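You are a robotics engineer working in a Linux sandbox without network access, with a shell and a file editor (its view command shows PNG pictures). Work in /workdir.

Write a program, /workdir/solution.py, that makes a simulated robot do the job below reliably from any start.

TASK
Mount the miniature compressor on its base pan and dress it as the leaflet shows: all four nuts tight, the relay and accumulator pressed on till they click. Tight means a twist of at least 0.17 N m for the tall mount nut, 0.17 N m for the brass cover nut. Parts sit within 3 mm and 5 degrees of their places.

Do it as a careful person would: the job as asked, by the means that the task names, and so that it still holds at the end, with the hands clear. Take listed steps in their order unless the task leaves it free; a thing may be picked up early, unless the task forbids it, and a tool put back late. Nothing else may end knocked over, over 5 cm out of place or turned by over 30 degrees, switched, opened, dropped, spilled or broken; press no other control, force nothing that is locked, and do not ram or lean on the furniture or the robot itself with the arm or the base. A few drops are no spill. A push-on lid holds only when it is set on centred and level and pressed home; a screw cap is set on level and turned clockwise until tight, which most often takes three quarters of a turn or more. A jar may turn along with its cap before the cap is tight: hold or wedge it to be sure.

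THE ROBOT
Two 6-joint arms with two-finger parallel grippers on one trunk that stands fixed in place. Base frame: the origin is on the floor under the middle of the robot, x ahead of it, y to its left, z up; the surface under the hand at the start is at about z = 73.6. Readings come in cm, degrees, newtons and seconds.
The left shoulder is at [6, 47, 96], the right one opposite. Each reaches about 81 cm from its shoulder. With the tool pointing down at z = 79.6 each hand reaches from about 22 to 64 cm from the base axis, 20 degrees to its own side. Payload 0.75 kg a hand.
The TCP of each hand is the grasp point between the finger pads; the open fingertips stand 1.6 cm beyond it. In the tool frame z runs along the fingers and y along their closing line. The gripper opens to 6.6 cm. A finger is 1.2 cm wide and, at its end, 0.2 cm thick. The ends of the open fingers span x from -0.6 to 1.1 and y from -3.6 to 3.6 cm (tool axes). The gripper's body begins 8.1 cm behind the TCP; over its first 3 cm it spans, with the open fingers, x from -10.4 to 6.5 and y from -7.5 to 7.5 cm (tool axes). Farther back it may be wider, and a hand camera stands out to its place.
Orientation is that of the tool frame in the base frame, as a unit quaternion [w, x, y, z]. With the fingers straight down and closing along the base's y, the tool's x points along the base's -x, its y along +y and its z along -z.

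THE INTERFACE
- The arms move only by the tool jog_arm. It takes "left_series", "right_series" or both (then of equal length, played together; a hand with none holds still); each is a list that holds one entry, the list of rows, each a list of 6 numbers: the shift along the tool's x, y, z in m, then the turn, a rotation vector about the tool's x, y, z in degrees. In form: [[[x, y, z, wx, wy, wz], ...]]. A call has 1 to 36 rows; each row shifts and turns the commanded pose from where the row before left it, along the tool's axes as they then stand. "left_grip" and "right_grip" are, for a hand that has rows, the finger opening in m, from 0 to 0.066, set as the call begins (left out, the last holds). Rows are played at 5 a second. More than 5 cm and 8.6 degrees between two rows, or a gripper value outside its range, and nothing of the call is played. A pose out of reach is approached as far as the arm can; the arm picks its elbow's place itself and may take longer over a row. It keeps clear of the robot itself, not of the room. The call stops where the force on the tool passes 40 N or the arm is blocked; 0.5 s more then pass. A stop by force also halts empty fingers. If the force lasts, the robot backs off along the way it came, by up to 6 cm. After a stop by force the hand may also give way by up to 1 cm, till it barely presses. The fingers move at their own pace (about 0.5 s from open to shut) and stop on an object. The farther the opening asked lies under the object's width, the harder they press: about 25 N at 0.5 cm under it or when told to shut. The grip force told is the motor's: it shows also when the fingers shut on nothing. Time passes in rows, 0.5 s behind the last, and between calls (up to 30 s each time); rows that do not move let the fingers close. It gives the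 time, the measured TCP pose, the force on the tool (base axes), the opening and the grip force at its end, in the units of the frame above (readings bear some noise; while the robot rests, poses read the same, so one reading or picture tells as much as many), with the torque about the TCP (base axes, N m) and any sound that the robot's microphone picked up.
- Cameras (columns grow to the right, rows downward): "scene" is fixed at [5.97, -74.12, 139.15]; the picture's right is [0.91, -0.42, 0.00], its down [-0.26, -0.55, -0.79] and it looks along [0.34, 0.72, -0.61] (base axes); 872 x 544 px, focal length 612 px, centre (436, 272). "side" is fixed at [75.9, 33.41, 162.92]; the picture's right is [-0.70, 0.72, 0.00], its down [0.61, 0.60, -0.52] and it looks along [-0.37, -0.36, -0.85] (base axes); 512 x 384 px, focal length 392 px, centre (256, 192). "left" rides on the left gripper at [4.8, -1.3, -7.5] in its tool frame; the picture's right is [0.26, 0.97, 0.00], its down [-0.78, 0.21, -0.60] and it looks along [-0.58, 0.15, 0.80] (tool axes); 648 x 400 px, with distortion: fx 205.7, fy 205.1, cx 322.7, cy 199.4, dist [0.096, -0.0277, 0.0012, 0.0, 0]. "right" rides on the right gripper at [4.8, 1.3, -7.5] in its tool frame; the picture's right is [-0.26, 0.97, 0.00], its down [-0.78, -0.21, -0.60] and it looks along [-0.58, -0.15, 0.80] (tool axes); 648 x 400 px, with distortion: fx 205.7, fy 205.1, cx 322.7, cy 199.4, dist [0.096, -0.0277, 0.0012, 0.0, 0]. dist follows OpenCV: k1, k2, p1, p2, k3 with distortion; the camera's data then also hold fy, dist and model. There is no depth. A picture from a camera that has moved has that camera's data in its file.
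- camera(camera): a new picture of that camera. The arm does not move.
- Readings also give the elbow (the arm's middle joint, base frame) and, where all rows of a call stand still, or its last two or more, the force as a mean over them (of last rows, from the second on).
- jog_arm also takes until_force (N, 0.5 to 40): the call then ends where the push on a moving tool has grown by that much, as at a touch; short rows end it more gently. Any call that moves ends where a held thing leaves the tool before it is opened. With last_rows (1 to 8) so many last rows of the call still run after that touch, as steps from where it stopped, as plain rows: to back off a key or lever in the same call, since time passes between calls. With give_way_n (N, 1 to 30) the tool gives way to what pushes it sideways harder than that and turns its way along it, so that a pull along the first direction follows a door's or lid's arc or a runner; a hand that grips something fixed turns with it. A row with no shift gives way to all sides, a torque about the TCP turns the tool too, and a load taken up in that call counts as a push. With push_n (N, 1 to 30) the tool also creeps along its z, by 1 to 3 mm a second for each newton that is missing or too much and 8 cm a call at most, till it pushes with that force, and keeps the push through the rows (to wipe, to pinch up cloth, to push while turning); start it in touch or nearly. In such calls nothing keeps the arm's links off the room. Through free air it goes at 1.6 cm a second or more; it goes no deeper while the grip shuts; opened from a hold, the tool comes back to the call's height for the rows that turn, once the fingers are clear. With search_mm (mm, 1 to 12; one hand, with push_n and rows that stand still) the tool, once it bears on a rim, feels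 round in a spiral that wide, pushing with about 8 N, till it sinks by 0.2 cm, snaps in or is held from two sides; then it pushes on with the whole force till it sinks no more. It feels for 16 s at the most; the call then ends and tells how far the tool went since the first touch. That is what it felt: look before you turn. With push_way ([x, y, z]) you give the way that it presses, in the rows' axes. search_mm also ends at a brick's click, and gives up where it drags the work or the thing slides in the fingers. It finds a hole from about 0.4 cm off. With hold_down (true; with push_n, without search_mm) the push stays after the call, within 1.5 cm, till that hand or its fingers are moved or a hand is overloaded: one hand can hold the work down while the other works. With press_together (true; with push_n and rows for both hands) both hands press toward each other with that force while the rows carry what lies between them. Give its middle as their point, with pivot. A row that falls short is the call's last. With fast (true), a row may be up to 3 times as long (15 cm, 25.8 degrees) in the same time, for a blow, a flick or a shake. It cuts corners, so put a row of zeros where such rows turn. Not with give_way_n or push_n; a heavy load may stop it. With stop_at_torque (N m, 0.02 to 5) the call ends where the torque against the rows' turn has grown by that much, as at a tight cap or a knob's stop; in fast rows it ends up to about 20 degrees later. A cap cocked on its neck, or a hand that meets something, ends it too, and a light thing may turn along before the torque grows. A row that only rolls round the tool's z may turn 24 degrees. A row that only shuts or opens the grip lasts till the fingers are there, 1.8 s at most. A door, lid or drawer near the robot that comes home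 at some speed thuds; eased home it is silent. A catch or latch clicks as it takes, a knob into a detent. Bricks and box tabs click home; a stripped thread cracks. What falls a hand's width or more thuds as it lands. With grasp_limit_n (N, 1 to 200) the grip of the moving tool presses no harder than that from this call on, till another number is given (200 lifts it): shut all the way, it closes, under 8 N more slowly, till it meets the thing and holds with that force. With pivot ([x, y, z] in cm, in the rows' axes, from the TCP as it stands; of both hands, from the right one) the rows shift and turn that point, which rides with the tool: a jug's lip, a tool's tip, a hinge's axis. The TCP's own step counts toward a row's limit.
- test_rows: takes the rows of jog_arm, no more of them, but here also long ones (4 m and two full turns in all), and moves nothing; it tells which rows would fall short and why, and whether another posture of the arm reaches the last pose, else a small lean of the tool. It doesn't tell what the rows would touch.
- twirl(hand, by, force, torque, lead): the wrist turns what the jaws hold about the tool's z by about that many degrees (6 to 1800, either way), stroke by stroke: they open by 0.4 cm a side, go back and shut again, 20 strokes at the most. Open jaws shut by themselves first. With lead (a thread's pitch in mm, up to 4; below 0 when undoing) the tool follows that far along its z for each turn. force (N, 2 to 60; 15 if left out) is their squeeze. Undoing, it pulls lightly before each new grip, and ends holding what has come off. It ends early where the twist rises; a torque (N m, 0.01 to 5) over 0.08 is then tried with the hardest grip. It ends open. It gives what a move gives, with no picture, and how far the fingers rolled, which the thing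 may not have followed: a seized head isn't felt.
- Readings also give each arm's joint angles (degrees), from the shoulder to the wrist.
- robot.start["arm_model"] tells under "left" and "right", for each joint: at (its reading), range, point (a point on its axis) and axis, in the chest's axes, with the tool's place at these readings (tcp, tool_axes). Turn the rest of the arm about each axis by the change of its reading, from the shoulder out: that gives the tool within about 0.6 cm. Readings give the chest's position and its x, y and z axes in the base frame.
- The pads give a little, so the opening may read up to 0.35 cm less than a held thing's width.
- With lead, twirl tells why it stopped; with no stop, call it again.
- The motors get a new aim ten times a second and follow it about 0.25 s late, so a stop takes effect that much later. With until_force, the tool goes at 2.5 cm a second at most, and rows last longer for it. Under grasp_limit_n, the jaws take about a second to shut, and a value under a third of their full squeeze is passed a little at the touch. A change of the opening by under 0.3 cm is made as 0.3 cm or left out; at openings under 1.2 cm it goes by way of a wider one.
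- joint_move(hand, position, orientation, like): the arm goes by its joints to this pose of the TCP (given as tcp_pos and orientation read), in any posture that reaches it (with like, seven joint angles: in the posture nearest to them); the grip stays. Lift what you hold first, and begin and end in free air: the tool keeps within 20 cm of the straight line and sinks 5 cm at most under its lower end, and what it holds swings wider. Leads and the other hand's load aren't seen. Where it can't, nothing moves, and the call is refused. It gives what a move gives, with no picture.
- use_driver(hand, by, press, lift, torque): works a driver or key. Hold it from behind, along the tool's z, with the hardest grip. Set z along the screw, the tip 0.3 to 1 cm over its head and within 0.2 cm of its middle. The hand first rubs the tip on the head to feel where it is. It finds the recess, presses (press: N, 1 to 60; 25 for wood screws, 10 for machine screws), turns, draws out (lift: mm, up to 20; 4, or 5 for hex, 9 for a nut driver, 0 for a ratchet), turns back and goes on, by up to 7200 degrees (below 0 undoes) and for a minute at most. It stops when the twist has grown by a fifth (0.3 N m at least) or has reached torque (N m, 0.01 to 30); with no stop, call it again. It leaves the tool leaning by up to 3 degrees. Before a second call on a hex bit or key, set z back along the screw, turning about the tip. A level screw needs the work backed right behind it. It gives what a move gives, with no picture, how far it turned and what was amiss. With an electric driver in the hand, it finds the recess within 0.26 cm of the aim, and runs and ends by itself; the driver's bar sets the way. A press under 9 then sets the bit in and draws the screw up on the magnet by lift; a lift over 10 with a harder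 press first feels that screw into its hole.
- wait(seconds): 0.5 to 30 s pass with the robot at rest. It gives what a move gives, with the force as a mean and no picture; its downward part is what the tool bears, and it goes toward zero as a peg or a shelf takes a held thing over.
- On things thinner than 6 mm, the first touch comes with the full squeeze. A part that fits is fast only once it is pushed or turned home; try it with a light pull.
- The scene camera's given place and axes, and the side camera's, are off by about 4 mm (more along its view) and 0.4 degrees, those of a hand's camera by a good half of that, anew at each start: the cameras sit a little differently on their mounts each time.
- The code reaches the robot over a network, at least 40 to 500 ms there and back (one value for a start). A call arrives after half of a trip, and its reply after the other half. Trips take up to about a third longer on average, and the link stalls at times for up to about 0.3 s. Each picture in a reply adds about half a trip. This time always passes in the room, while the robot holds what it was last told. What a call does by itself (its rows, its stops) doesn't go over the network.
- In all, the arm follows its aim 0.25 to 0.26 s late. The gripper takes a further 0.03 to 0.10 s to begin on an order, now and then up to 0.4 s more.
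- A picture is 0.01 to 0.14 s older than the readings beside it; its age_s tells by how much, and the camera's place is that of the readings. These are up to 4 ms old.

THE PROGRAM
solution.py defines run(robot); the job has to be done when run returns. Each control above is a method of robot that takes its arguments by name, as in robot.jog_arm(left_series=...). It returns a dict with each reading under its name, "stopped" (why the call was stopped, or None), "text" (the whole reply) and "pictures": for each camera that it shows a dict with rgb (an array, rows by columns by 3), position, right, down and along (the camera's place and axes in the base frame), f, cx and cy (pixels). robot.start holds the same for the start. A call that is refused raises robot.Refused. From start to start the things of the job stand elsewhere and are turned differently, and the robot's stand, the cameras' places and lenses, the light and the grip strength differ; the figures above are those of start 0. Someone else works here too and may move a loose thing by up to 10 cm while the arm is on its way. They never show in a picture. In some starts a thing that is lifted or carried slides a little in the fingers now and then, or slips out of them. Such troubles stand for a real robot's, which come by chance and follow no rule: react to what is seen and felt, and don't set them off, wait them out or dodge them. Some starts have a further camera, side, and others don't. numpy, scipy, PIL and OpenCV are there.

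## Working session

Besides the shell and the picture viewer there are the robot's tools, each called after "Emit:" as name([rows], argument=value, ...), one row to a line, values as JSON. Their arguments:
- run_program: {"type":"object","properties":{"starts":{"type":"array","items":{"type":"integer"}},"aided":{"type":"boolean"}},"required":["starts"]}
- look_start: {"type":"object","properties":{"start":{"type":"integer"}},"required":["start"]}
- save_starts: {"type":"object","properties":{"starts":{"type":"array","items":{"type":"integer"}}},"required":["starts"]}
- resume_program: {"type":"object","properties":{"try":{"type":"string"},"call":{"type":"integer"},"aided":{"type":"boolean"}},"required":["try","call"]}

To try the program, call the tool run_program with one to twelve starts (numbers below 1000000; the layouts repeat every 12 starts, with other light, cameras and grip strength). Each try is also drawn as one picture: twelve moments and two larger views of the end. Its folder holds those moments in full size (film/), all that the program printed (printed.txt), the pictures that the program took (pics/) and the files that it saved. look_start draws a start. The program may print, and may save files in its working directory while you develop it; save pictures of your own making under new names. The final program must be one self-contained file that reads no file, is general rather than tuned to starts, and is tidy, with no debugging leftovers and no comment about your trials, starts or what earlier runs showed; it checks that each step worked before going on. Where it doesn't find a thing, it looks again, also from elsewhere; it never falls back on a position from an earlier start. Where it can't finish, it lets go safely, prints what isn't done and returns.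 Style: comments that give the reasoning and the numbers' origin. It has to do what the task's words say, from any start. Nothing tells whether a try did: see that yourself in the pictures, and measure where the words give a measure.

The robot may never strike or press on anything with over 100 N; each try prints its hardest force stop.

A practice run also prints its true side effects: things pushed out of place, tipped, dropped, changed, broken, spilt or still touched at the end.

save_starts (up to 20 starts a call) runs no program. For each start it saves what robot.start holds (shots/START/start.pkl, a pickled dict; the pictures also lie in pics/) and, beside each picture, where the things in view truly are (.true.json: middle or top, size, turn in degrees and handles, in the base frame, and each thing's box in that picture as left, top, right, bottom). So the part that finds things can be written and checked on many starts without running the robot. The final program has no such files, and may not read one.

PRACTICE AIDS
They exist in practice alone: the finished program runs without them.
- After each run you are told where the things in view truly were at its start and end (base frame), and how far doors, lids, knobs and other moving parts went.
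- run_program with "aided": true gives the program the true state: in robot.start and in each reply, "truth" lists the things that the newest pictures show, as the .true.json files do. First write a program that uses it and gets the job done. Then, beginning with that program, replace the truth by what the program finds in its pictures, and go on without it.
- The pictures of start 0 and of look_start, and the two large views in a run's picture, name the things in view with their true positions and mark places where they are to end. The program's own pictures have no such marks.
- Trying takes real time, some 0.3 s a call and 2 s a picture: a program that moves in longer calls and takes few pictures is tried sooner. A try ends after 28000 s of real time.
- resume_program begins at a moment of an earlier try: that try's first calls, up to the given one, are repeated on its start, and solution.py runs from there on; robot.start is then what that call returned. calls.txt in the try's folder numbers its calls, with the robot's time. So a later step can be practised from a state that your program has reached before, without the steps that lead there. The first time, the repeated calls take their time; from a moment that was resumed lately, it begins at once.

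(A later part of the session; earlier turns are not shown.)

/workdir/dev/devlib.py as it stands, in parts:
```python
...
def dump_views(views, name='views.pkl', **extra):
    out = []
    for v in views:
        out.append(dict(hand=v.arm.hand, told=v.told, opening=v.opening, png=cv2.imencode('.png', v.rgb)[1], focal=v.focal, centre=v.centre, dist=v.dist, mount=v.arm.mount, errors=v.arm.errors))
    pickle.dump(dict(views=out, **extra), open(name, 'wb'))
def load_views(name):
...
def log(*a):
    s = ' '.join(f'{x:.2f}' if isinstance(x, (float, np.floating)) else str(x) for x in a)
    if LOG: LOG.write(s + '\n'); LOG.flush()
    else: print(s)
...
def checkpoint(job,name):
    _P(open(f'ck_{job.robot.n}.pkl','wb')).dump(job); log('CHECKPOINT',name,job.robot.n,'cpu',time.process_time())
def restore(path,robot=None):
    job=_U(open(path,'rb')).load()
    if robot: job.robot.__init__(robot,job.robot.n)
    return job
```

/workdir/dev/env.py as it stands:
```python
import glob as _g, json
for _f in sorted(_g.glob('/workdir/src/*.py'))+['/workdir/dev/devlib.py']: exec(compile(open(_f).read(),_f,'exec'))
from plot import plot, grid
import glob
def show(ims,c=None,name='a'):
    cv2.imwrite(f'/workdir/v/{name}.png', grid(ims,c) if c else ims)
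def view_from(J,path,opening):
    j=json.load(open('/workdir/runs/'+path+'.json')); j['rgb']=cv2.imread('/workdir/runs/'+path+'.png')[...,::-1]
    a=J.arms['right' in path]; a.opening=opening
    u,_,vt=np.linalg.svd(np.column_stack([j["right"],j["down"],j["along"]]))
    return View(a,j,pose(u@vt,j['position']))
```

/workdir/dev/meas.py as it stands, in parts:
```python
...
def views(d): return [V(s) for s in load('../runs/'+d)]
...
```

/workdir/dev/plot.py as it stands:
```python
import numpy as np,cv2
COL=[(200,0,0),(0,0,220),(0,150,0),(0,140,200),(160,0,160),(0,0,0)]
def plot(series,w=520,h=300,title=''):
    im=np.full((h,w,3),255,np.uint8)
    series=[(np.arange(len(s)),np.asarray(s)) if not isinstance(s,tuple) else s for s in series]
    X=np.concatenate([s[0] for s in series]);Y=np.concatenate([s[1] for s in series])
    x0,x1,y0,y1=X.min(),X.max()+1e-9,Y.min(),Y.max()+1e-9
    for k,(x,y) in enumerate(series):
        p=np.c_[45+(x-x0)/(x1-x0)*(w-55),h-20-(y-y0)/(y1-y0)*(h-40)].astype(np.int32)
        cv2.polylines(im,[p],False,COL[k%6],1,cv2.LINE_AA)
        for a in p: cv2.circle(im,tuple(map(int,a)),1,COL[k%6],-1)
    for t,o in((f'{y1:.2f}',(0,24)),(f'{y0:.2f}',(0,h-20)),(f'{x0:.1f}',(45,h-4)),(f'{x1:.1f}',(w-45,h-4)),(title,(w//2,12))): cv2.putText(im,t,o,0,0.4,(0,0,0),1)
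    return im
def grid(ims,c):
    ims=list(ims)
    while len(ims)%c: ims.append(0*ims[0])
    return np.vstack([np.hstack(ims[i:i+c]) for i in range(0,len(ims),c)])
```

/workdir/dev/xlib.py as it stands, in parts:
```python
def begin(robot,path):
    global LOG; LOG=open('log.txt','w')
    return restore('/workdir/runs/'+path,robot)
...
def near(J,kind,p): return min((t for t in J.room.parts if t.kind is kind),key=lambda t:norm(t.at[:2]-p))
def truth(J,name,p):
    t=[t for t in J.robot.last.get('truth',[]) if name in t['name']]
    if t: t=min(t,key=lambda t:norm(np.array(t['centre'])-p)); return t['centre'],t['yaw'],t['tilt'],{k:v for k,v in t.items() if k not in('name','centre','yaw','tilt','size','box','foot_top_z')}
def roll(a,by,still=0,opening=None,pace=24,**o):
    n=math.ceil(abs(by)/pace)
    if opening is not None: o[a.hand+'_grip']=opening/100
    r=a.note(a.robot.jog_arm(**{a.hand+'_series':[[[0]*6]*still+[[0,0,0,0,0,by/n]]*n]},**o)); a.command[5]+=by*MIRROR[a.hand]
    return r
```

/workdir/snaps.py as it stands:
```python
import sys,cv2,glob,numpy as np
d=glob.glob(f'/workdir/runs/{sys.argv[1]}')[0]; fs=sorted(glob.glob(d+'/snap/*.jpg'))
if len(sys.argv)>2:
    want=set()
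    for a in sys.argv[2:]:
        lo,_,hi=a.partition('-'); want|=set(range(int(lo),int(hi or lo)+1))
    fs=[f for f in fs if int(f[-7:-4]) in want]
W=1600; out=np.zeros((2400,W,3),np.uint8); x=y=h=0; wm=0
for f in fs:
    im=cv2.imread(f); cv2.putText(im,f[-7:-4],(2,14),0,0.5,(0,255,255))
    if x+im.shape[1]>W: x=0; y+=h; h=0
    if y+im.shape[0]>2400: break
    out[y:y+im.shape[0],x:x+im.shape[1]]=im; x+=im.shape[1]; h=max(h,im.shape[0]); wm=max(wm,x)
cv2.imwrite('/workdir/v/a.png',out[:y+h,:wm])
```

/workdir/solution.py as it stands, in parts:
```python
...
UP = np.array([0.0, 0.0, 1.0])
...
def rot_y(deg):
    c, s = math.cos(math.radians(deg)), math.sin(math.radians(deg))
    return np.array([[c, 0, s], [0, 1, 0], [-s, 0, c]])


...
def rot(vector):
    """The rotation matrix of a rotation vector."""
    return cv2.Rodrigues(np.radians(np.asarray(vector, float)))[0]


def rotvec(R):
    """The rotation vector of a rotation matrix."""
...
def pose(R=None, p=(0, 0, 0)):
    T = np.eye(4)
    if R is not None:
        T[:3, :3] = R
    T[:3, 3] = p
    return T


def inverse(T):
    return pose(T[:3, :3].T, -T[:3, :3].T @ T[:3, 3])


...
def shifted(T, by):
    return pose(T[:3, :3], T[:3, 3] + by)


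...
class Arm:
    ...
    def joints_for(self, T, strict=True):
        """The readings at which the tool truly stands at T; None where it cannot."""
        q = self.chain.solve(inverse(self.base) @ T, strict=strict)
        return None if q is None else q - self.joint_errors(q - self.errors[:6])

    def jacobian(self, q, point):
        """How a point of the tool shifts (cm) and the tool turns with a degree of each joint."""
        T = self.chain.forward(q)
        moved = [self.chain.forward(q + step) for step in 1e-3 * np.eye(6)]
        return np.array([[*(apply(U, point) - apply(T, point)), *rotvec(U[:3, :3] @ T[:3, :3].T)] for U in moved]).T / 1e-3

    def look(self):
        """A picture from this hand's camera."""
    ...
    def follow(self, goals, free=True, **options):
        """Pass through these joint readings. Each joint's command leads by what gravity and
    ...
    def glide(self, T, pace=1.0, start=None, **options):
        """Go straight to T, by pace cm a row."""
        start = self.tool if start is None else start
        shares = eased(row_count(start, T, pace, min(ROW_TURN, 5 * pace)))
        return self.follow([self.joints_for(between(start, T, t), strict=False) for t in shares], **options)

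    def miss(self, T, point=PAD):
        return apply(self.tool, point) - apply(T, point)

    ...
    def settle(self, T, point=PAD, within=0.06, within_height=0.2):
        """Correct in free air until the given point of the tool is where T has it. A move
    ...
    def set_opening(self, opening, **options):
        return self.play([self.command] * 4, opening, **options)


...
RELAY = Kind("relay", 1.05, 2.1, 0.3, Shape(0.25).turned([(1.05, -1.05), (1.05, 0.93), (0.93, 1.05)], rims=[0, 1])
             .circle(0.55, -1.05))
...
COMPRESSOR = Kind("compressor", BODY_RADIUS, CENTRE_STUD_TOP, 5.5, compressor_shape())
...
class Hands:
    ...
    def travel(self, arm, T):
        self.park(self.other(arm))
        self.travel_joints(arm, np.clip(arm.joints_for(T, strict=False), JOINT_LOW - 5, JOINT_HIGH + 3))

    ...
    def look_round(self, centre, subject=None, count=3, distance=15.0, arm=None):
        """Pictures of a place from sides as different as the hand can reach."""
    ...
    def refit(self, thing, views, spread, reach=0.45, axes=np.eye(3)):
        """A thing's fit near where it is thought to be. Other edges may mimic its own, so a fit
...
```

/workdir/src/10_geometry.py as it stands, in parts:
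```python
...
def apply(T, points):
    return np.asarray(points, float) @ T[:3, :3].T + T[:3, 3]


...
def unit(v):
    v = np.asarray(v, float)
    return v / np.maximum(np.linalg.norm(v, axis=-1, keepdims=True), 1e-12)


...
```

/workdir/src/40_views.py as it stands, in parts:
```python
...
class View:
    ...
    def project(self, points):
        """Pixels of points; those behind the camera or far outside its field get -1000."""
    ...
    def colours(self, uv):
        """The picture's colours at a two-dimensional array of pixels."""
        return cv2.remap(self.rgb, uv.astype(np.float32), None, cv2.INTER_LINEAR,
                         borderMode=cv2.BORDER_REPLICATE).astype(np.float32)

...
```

View /workdir/v/a.png

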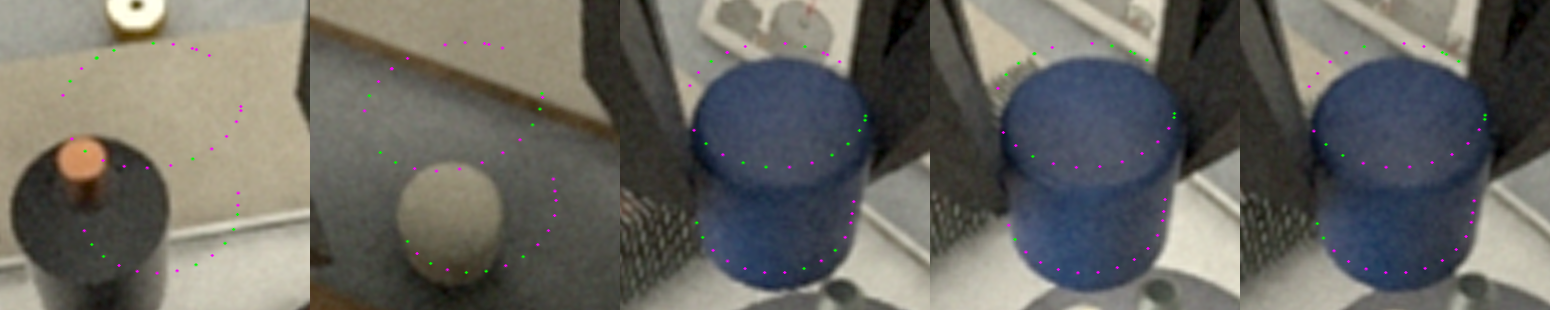

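```bash
cd /workdir && cat > dev/e12.py <<'E'
def run(robot):
    J=begin(robot,'021_start7/ck_551.pkl'); R=J.room
    c=near(J,COMPRESSOR,[0,0]); a=J.arms[1]; m=near(J,RELAY,[0,0]); name='relay'
    V=J.look_round(c.at+8*UP,c,3,13); c.T=J.refit(c,V,[.2,.2,.05,.3,.3,1]).T; log(truth(J,name,c.at))
    m.T=J.refit(m,V,[.3,.3,.3,8,8,8]).T; m.T=J.refit(m,V,[.3,.3,.3,8,8,8]).T; log(inverse(c.T)@m.T); dump_views(V,T=m.T,C=c.T)
    tool=c.T@pose(rot_y(180),[0,1.5,9.9])@pose(None,[-.32,0,-1.6]); pt=np.array([.32,0,1.6])
    J.travel(a,shifted(tool,UP*4)); a.set_opening(0.8)
    a.glide(shifted(tool,UP*.5),0.3); a.settle(shifted(tool,UP*.5),pt); log('above',a.miss(tool,pt),truth(J,name,c.at)[::2])
    a.glide(shifted(tool,UP*-0.1),0.2,free=False); log('touch',a.miss(tool,pt),truth(J,name,c.at)[::2])
    K=np.array([63,260,270,80,100,9.]); D=[]
    for f in list(range(5,36,5))+[20,10,0]:
        q=a.joints_for(tool)
        tau=a.jacobian(q,pt)[:3].T@(-f*UP)*0.573
        r=a.follow([q+np.degrees(tau/K)]*4,free=False)
        log(f,a.miss(tool,pt),rotvec(inverse(tool)@a.tool),a.force,truth(J,name,c.at)[::2],truth(J,'miniat',c.at)[::2])
        J.refit(c,[a.look()],[.3,.3,.3,1,1,1])
    a.glide(shifted(tool,UP*4),0.5); log(truth(J,name,c.at))
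E
cat src/*.py dev/devlib.py dev/xlib.py dev/e12.py > solution.py
```

```text
(no output)
```

Emit:
resume_program(try="021_start7", call=551, aided=true)

```text
start 7: the program ran to its end; ended at 1157 s after 31 calls; force stops 0; side effects: none; picture: runs/024_start7/film.png
truly, at the start (base frame, cm): miniature compressor middle [41.6, -39.4, 81.3], turned -96.0 degrees; black rubber mount middle [42.7, 4.0, 76.4], turned 0.0 degrees; red rubber bush middle [50.5, 14.3, 76.3], turned -109.0 degrees; black rubber mount middle [48.6, 23.5, 76.0], turned -47.0 degrees; red rubber bush middle [43.5, 18.9, 76.3], turned 150.0 degrees; black rubber mount middle [35.4, 6.4, 76.0], turned -133.0 degrees; red rubber bush middle [56.0, 2.6, 76.3], turned -103.0 degrees; overload protector middle [22.6, -36.1, 75.6], turned 17.0 degrees; round terminal cover middle [22.8, -44.9, 76.6], turned 163.0 degrees; tall mount nut middle [59.7, 16.0, 76.8], turned -11.0 degrees; tall mount nut middle [40.4, 13.7, 76.8], turned -144.0 degrees; tall mount nut middle [67.7, 13.4, 76.8], turned -30.0 degrees; suction accumulator middle [26.8, -16.0, 76.1], turned 177.0 degrees; blue start relay middle [47.8, 5.7, 76.5], turned 105.0 degrees; brass cover nut middle [31.4, -7.6, 75.4], turned 174.0 degrees; beige kit board middle [46.0, -14.2, 75.7], turned -104.0 degrees
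truly, at the end (base frame, cm): miniature compressor middle [50.1, -15.3, 84.3], turned -104.0 degrees; black rubber mount middle [46.9, -8.1, 77.6], turned -46.0 degrees; red rubber bush middle [47.0, -8.0, 79.6], turned -105.0 degrees; black rubber mount middle [55.8, -16.7, 77.6], turned 139.0 degrees; red rubber bush middle [43.9, -20.1, 79.6], turned 136.0 degrees; black rubber mount middle [43.8, -20.1, 77.6], turned -31.0 degrees; red rubber bush middle [55.9, -16.7, 79.6], turned 160.0 degrees; overload protector middle [48.6, -16.5, 87.4], turned 91.0 degrees; round terminal cover middle [22.7, -44.9, 76.6], turned 163.0 degrees; tall mount nut middle [59.7, 16.0, 76.8], turned -11.0 degrees; tall mount nut middle [43.9, -20.1, 81.7], turned 162.0 degrees; tall mount nut middle [67.7, 13.4, 76.8], turned -30.0 degrees; suction accumulator middle [43.8, -13.8, 85.0], turned -121.0 degrees; blue start relay middle [49.2, -13.6, 87.3], turned 91.0 degrees; brass cover nut middle [31.4, -7.6, 75.4], turned 174.0 degrees; base pan middle [50.2, -13.7, 78.3], turned -104.0 degrees
```

```bash
cd /workdir && ./lg 024_start7 | grep -v '^# .*[0-9] $' | cut -c1-200; python3 snaps.py 024_start7 1-4 10
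```

```text
 refit compressor [ 0.07 0.03 -0.01] [-0.03 -0.1 -0.51] 0.66 324 snap1
([49.2, -13.6, 87.4], 91.0, 4, {})
 refit relay [-0.2 -0.21 0.1 ] [ 1.95 -2.03 -0.32] 0.65 98 snap2
 refit relay [-0. -0.01 0.02] [-0.16 0.07 0.01] 0.66 96 snap3
[[-0.96 0.27 -0.05 -0.06]
 [-0.26 -0.96 -0.06 1.41]
 [-0.06 -0.04 1. 8.98]
 [ 0. 0. 0. 1. ]]
above [-0.01 -0.01 0.38] ([49.2, -13.6, 87.4], 4)
touch [0.14 0.06 0.17] ([49.2, -13.6, 87.4], 3)
5 [0.14 0.05 0.16] [-0.31 -0.24 -0.14] [2.1 1.4 9.1] ([49.2, -13.6, 87.4], 3) ([50.1, -15.3, 84.3], 0)
 refit compressor [-0.02 0.03 0.01] [0.1 0.22 0.24] 0.64 86 snap4
10 [0.16 0.07 0.09] [-0.32 -0.35 -0.14] [ 2.9 1.7 13.9] ([49.2, -13.6, 87.4], 0) ([50.1, -15.3, 84.3], 0)
 refit compressor [-0.02 0.01 0.03] [-0.02 0.23 0.32] 0.65 86 snap5
15 [0.17 0.05 0.04] [-0.32 -0.35 -0.14] [ 8.1 7.2 20.1] ([49.2, -13.6, 87.3], 0) ([50.1, -15.3, 84.3], 0)
 refit compressor [-0.02 0.01 0.02] [-0.02 0.22 0.35] 0.64 86 snap6
20 [0.17 0.02 0.05] [-0.34 -0.46 -0.03] [ 1.5 0.7 21. ] ([49.2, -13.6, 87.3], 0) ([50.1, -15.3, 84.3], 0)
 refit compressor [-0.02 0.01 -0.03] [0.12 0.23 0.23] 0.64 86 snap7
25 [0.16 0.02 0.04] [-0.21 -0.37 -0.03] [-0.3 -0.8 25.2] ([49.2, -13.6, 87.3], 0) ([50.1, -15.3, 84.3], 0)
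 refit compressor [-0.03 -0.02 0. ] [-0.07 0.22 0.34] 0.64 87 snap8
30 [0.18 0.01 0.03] [-0.23 -0.48 -0.03] [ 7.5 4. 34.3] ([49.2, -13.6, 87.3], 0) ([50.1, -15.3, 84.3], 0)
 refit compressor [-0.02 -0.02 -0.02] [0.01 0.22 0.33] 0.64 87 snap9
35 [0.16 0.01 0.03] [-0.21 -0.37 -0.03] [ 0.9 0.7 36.2] ([49.2, -13.6, 87.3], 0) ([50.1, -15.3, 84.3], 0)
 refit compressor [-0.02 -0.03 -0. ] [-0.08 0.24 0.36] 0.64 87 snap10
20 [0.15 0.01 0.04] [-0.21 -0.37 0.09] [ 4.7 3.7 24.3] ([49.2, -13.6, 87.3], 0) ([50.1, -15.3, 84.3], 0)
 refit compressor [-0.03 0.01 0.02] [0.17 0.15 0.29] 0.63 89 snap11
10 [0.13 0.02 0.05] [-0.31 -0.24 0.09] [ 1.1 0.7 14.2] ([49.2, -13.6, 87.3], 0) ([50.1, -15.3, 84.3], 0)
 refit compressor [-0.06 0.01 -0.01] [0.07 0.18 0.27] 0.64 92 snap12
0 [0.13 0.02 0.05] [-0.31 -0.24 0.09] [5.7 3.9 8.5] ([49.2, -13.6, 87.3], 0) ([50.1, -15.3, 84.3], 0)
 refit compressor [-0.06 -0.01 0. ] [-0.03 0.22 0.36] 0.63 91 snap13
([49.2, -13.6, 87.3], 91.0, 0, {})
```

View /workdir/v/a.png

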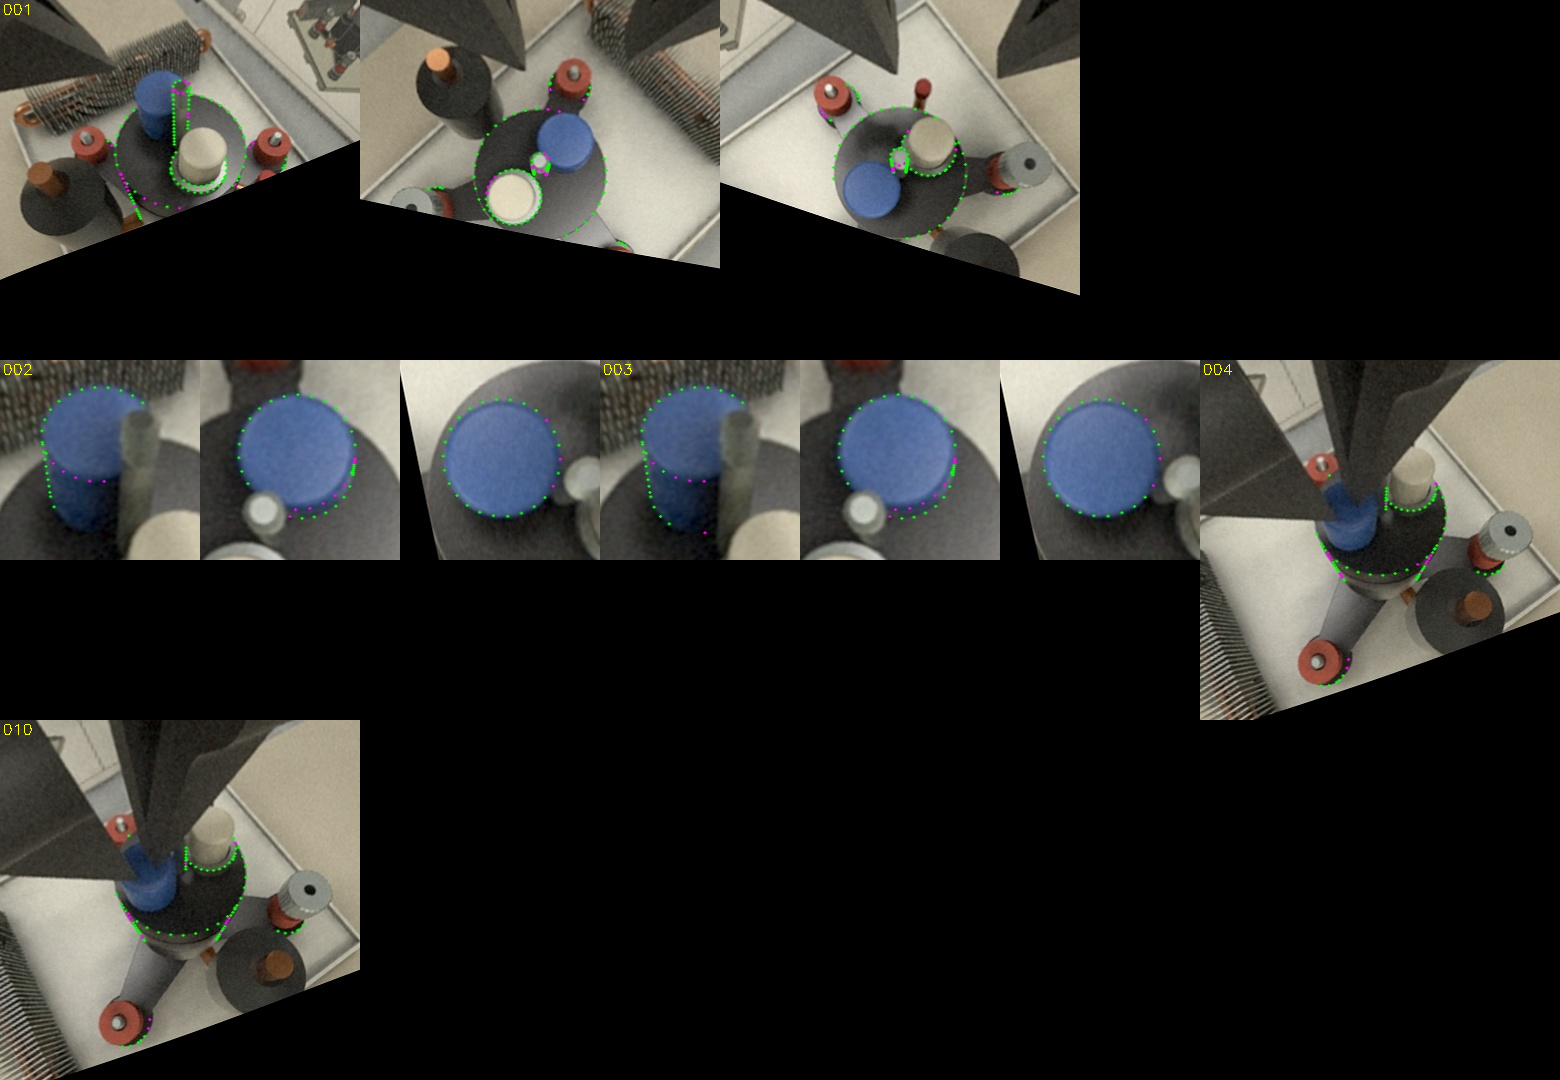

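```bash
cd /workdir && cat > dev/e12.py <<'E'
def run(robot):
    J=begin(robot,'021_start7/ck_609.pkl'); R=J.room
    c=near(J,COMPRESSOR,[0,0]); a=J.arms[1]; m=a.held; name='brass'
    def rep(s): log(s,a.q[5],a.tool[:3,3],a.force,a.moment,a.opening,truth(J,name,c.at)[:3])
    P=a.tool@a.hold; C=pose(None,P[:3,3]); rep('on')
    a.glide(C@pose(rot(-60*c.axis))@inverse(C)@shifted(a.tool,-0.1*UP),2,free=False); rep('started')
    a.glide(a.tool,free=False)
    a.set_opening(3.3); rep('open'); a.held=None
    tool=pose(a.tool[:3,:3],P[:3,3]+1.3*UP)
    a.glide(tool,0.3); a.settle(tool,np.zeros(3)); rep('centred')
    roll(a,-90-a.q[5]); rep('back')
    for i in range(16):
        r=roll(a,180,6,0,grasp_limit_n=7,stop_at_torque=0.1); rep(i)
        if r['stopped']: break
        roll(a,-180,3,3.3); rep('back')
    checkpoint(J,'stopped')
    roll(a,0.01,6,3.3); rep('open')
    roll(a,0.01,6,0,grasp_limit_n=200); rep('shut')
    for i in range(20):
        roll(a,1.0); rep('t')
    roll(a,0.01,6,3.3); rep('open')
E
cat src/*.py dev/devlib.py dev/xlib.py dev/e12.py > solution.py
```

```text
(no output)
```

Emit:
resume_program(try="021_start7", call=609, aided=true)

```text
start 7: the program ran to its end; ended at 1404 s after 66 calls; force stops 0; side effects: none; picture: runs/025_start7/film.png
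truly, at the start (base frame, cm): miniature compressor middle [41.6, -39.4, 81.3], turned -96.0 degrees; black rubber mount middle [42.7, 4.0, 76.4], turned 0.0 degrees; red rubber bush middle [50.5, 14.3, 76.3], turned -109.0 degrees; black rubber mount middle [48.6, 23.5, 76.0], turned -47.0 degrees; red rubber bush middle [43.5, 18.9, 76.3], turned 150.0 degrees; black rubber mount middle [35.4, 6.4, 76.0], turned -133.0 degrees; red rubber bush middle [56.0, 2.6, 76.3], turned -103.0 degrees; overload protector middle [22.6, -36.1, 75.6], turned 17.0 degrees; round terminal cover middle [22.8, -44.9, 76.6], turned 163.0 degrees; tall mount nut middle [59.7, 16.0, 76.8], turned -11.0 degrees; tall mount nut middle [40.4, 13.7, 76.8], turned -144.0 degrees; tall mount nut middle [67.7, 13.4, 76.8], turned -30.0 degrees; suction accumulator middle [26.8, -16.0, 76.1], turned 177.0 degrees; blue start relay middle [47.8, 5.7, 76.5], turned 105.0 degrees; brass cover nut middle [31.4, -7.6, 75.4], turned 174.0 degrees; beige kit board middle [46.0, -14.2, 75.7], turned -104.0 degrees
truly, at the end (base frame, cm): miniature compressor middle [50.2, -15.3, 84.3], turned -104.0 degrees; black rubber mount middle [47.0, -8.0, 77.6], turned -46.0 degrees; red rubber bush middle [47.0, -8.0, 79.6], turned -96.0 degrees; black rubber mount middle [55.9, -16.7, 77.6], turned 139.0 degrees; red rubber bush middle [44.0, -20.0, 79.6], turned 136.0 degrees; black rubber mount middle [43.9, -20.1, 77.6], turned -32.0 degrees; red rubber bush middle [56.0, -16.7, 79.6], turned 160.0 degrees; overload protector middle [48.6, -16.4, 87.4], turned 91.0 degrees; round terminal cover middle [49.0, -15.0, 87.8], turned -145.0 degrees; tall mount nut middle [59.7, 16.0, 76.8], turned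 -11.0 degrees; tall mount nut middle [43.9, -20.1, 81.7], turned 162.0 degrees; tall mount nut middle [67.7, 13.4, 76.8], turned -30.0 degrees; suction accumulator middle [43.9, -13.7, 85.0], turned -121.0 degrees; blue start relay middle [49.2, -13.6, 87.4], turned 91.0 degrees; brass cover nut middle [58.3, -15.2, 77.8], turned -10.0 degrees; base pan middle [50.3, -13.7, 78.3], turned -104.0 degrees
```

```bash
cd /workdir && ./lg 025_start7 | grep -v '^# .*[0-9] $' | cut -c1-300
```

```text
on 20.19 [ 49.45 -15.39 92.23] [-0.7 -0.7 9.3] [-0.04 -0.01 0.03] 2.24 ([48.9, -15.0, 91.2], 29.0, 3)
started 80.70 [ 49.37 -15.46 92.31] [-4.1 -2.8 -0.4] [ 0.02 -0.04 0. ] 2.24 ([48.8, -14.8, 90.9], -30.0, 4)
open 80.83 [ 49.2 -15.35 92.5 ] [0.7 0.6 0.1] [-0.03 0.08 -0.01] 3.33 ([58.3, -15.2, 77.8], -10.0, 88)
centred 80.70 [ 49.3 -15.49 91.82] [ 0.8 0.9 -1.5] [ 0.08 -0.1 0.03] 3.33 ([58.3, -15.2, 77.8], -10.0, 88)
back -89.54 [ 49.29 -15.48 91.87] [ 2.1 1.5 -1.5] [0.01 0.01 0.01] 3.33 ([58.3, -15.2, 77.8], -10.0, 88)
0 89.27 [ 49.36 -15.38 92.03] [-0.3 0.1 -2.1] [ 0. -0.08 0.02] 0.00 ([58.3, -15.2, 77.8], -10.0, 88)
back -89.86 [ 49.47 -15.47 92.01] [ 5.4 3.7 -0.3] [-0.05 0. -0.01] 3.30 ([58.3, -15.2, 77.8], -10.0, 88)
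1 89.82 [ 49.36 -15.42 92.02] [ 0.8 1.1 -0.8] [-0.02 -0.03 0.01] 0.00 ([58.3, -15.2, 77.8], -10.0, 88)
back -89.81 [ 49.38 -15.45 91.98] [7.3 5. 0.8] [-0.07 0.13 0.04] 3.30 ([58.3, -15.2, 77.8], -10.0, 88)
2 89.73 [ 49.39 -15.43 91.93] [ 6. 5.8 -0.1] [-0.07 0.06 0.01] 0.00 ([58.3, -15.2, 77.8], -10.0, 88)
back -89.54 [ 49.38 -15.42 91.9 ] [ 4.9 4.5 -0.6] [-0.01 0.04 -0.03] 3.30 ([58.3, -15.2, 77.8], -10.0, 88)
3 89.40 [ 49.39 -15.44 92.13] [6.6 4.8 0.5] [-0.09 0.11 0.06] 0.00 ([58.3, -15.2, 77.8], -10.0, 88)
back -89.70 [ 49.42 -15.43 92.1 ] [ 2.6 3. -1.9] [ 0. -0.05 -0.01] 3.30 ([58.3, -15.2, 77.8], -10.0, 88)
4 89.26 [ 49.4 -15.48 92.11] [ 2.7 2.6 -0.7] [-0.01 -0.02 -0.02] 0.06 ([58.3, -15.2, 77.8], -10.0, 88)
back -89.99 [ 49.42 -15.5 91.96] [ 4. 3.4 -1. ] [-0.05 0.01 -0.01] 3.25 ([58.3, -15.2, 77.8], -10.0, 88)
5 89.48 [ 49.38 -15.5 92.06] [ 3. 2.3 -0.6] [-0.03 0.04 -0.03] 0.00 ([58.3, -15.2, 77.8], -10.0, 88)
back -89.62 [ 49.31 -15.49 91.98] [ 3.4 2.9 -0.9] [-0.06 -0.02 0.05] 3.30 ([58.3, -15.2, 77.8], -10.0, 88)
6 89.74 [ 49.37 -15.47 92.15] [4.4 3.6 0.9] [-0.11 0.11 0. ] 0.00 ([58.3, -15.2, 77.8], -10.0, 88)
back -89.51 [ 49.38 -15.43 92.11] [5.8 5.5 0.5] [-0.09 0.1 -0.02] 3.30 ([58.3, -15.2, 77.8], -10.0, 88)
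7 89.55 [ 49.37 -15.47 92.22] [2.6 3.4 0.4] [-0.1 0.01 0.03] 0.00 ([58.3, -15.2, 77.8], -10.0, 88)
back -89.65 [ 49.34 -15.44 92.22] [ 1.2 0.2 -1.4] [ 0.04 -0.04 -0.05] 3.30 ([58.3, -15.2, 77.8], -10.0, 88)
8 89.50 [ 49.39 -15.4 92.28] [ 3.8 2.9 -0.2] [-0.01 0.07 -0.03] 0.03 ([58.3, -15.2, 77.8], -10.0, 88)
back -89.54 [ 49.39 -15.42 92.28] [ 0.2 0.5 -1. ] [ 0.05 -0.03 0.02] 3.33 ([58.3, -15.2, 77.8], -10.0, 88)
9 89.43 [ 49.39 -15.45 92.22] [5.9 5.5 0.1] [-0.06 0.07 -0.01] 0.00 ([58.3, -15.2, 77.8], -10.0, 88)
back -89.56 [ 49.35 -15.42 92.2 ] [ 0.5 1.3 -0.6] [ 0.06 -0.05 0. ] 3.30 ([58.3, -15.2, 77.8], -10.0, 88)
10 89.47 [ 49.34 -15.45 92.2 ] [ 4.8 3.5 -0.2] [-0.08 0.03 0.02] 0.00 ([58.3, -15.2, 77.8], -10.0, 88)
back -89.81 [ 49.4 -15.46 92.14] [6.3 4.8 0.8] [-0.05 0.07 -0.03] 3.30 ([58.3, -15.2, 77.8], -10.0, 88)
11 89.74 [ 49.33 -15.46 92.08] [ 0.1 -0.8 -2.5] [ 0.05 -0.1 0.01] 0.06 ([58.3, -15.2, 77.8], -10.0, 88)
back -89.67 [ 49.34 -15.46 92.24] [ 2.5 2.7 -0.4] [-0.01 0. 0. ] 3.25 ([58.3, -15.2, 77.8], -10.0, 88)
12 89.58 [ 49.36 -15.42 92.17] [ 0.2 0. -1.8] [ 0.07 -0.11 -0.02] 0.00 ([58.3, -15.2, 77.8], -10.0, 88)
back -89.68 [ 49.32 -15.43 92.17] [ 4.8 3.5 -0.1] [-0.04 0.05 -0.02] 3.30 ([58.3, -15.2, 77.8], -10.0, 88)
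13 89.47 [ 49.37 -15.38 92.15] [ 1.1 0.9 -1.1] [ 0.04 -0.08 0.01] 0.08 ([58.3, -15.2, 77.8], -10.0, 88)
back -89.82 [ 49.36 -15.41 92.29] [5.7 4.7 0.1] [-0.12 0.1 -0.01] 3.28 ([58.3, -15.2, 77.8], -10.0, 88)
14 89.35 [ 49.32 -15.44 92.14] [ 5.8 4.1 -0.7] [ 0. 0.1 -0.04] 0.00 ([58.3, -15.2, 77.8], -10.0, 88)
back -89.78 [ 49.36 -15.45 92.22] [-0.5 -0.2 -1. ] [ 0.02 -0.11 0.02] 3.30 ([58.3, -15.2, 77.8], -10.0, 88)
15 89.59 [ 49.35 -15.42 92.19] [ 2. 2.8 -0.9] [-0.07 -0.02 0.05] 0.08 ([58.3, -15.2, 77.8], -10.0, 88)
back -90.03 [ 49.35 -15.45 92.25] [ 1.5 1.1 -0.5] [-0.05 0. -0.02] 3.28 ([58.3, -15.2, 77.8], -10.0, 88)
CHECKPOINT stopped 652 cpu 0.53
open -90.18 [ 49.38 -15.42 92.25] [5.1 4.1 0.7] [-0.07 0.09 0. ] 3.28 ([58.3, -15.2, 77.8], -10.0, 88)
shut -90.21 [ 49.4 -15.42 92.21] [6.2 4.5 0.2] [-0.07 0.05 0.01] 0.00 ([58.3, -15.2, 77.8], -10.0, 88)
t -89.55 [ 49.4 -15.42 92.22] [2.8 2.5 0.3] [-0.02 -0.06 0.03] 0.00 ([58.3, -15.2, 77.8], -10.0, 88)
t -88.27 [ 49.4 -15.42 92.22] [ 2.2 2.1 -1. ] [ 0.01 -0.08 0.04] 0.00 ([58.3, -15.2, 77.8], -10.0, 88)
t -87.47 [ 49.4 -15.42 92.22] [ 4.6 3.8 -0.2] [-0.1 0.08 0.02] 0.00 ([58.3, -15.2, 77.8], -10.0, 88)
t -86.37 [ 49.37 -15.44 92.09] [ 6.5 4.3 -0.8] [-0.07 0.02 0.05] 0.00 ([58.3, -15.2, 77.8], -10.0, 88)
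t -85.29 [ 49.37 -15.44 92.09] [ 1.2 0.7 -1.4] [ 0.01 -0.1 -0.03] 0.00 ([58.3, -15.2, 77.8], -10.0, 88)
t -84.43 [ 49.37 -15.44 92.09] [ 0.5 1. -1.6] [ 0. -0.08 -0.01] 0.00 ([58.3, -15.2, 77.8], -10.0, 88)
t -83.37 [ 49.37 -15.44 92.09] [ 3.7 2.9 -0.7] [-0.03 -0.03 0.03] 0.00 ([58.3, -15.2, 77.8], -10.0, 88)
t -82.45 [ 49.37 -15.44 92.09] [ 2.4 1.6 -0.7] [-0.03 -0.03 0.01] 0.00 ([58.3, -15.2, 77.8], -10.0, 88)
t -81.48 [ 49.37 -15.44 92.09] [ 2.2 2.5 -1.5] [-0.04 -0.09 0. ] 0.00 ([58.3, -15.2, 77.8], -10.0, 88)
t -80.41 [ 49.38 -15.42 92.12] [-0.8 -1.4 -1.4] [ 0.05 -0.11 0.04] 0.00 ([58.3, -15.2, 77.8], -10.0, 88)
t -79.57 [ 49.38 -15.42 92.12] [ 2.8 2.3 -0.4] [-0.03 -0.08 0.01] 0.00 ([58.3, -15.2, 77.8], -10.0, 88)
t -78.05 [ 49.38 -15.42 92.12] [ 0.4 0.9 -1.8] [ 0.05 -0.1 -0.01] 0.00 ([58.3, -15.2, 77.8], -10.0, 88)
t -77.27 [ 49.38 -15.42 92.12] [ 1.1 1.2 -0.7] [-0.01 -0.07 0. ] 0.00 ([58.3, -15.2, 77.8], -10.0, 88)
t -76.30 [ 49.38 -15.42 92.12] [ 1.2 0.5 -2.4] [ 0. -0.05 0.01] 0.00 ([58.3, -15.2, 77.8], -10.0, 88)
t -75.13 [ 49.38 -15.42 92.12] [ 0. 0.2 -2. ] [ 0.01 -0.07 0.02] 0.00 ([58.3, -15.2, 77.8], -10.0, 88)
t -74.40 [ 49.38 -15.42 92.12] [ 2.6 2.3 -0.2] [-0.02 -0.02 0.03] 0.00 ([58.3, -15.2, 77.8], -10.0, 88)
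t -73.58 [ 49.38 -15.42 92.12] [5.1 2.4 0.7] [-0.1 0.09 0.02] 0.00 ([58.3, -15.2, 77.8], -10.0, 88)
t -72.15 [ 49.38 -15.42 92.12] [ 1.4 1.7 -1.5] [-0.02 -0.02 0.01] 0.00 ([58.3, -15.2, 77.8], -10.0, 88)
t -71.47 [ 49.38 -15.42 92.12] [ 3.5 1.7 -0.8] [-0.01 -0.01 0.01] 0.00 ([58.3, -15.2, 77.8], -10.0, 88)
t -70.49 [ 49.38 -15.42 92.12] [ 3.5 1.8 -0.7] [-0.04 -0.03 0.03] 0.00 ([58.3, -15.2, 77.8], -10.0, 88)
open -70.14 [ 49.38 -15.42 92.12] [3.1 3.2 0.1] [-0.03 -0.01 0.02] 3.30 ([58.3, -15.2, 77.8], -10.0, 88)
```

```bash
cd /workdir/dev; cat > t9.py <<'E'
from env import *
import lay
arms,V,D=load_views('../runs/009_start7/views.pkl')
J=restore('../runs/013_start7/ck_64.pkl'); P=J.room.pan.T
print([ (v.tool[2,3].round(),) for v in V][:10])
ims=[]
for name,c,u in (('near',[-9.5,0,1],[0,-1,0]),('right',[0,-12,1],[1,0,0])):
    n=unit(np.array(c)*[1,1,0]); sc=sorted(V,key=lambda v:-(unit(apply(inverse(P),v.eye)-c)@n)*(v.project(apply(P,c))[0]>0))[:3]
    for v in sc:
        X,Z=np.meshgrid(np.linspace(-14,14,1120),np.linspace(2.5,-2.5,200))
        ims.append(v.colours(v.project(apply(P,c+X[...,None]*np.array(u)+Z[...,None]*UP)))[...,::-1].astype(np.uint8))
show(ims,1)
E
python3 t9.py
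```

```text
[(np.float64(104.0),), (np.float64(99.0),), (np.float64(103.0),), (np.float64(97.0),), (np.float64(105.0),), (np.float64(96.0),), (np.float64(99.0),), (np.float64(102.0),), (np.float64(96.0),), (np.float64(101.0),)]
```

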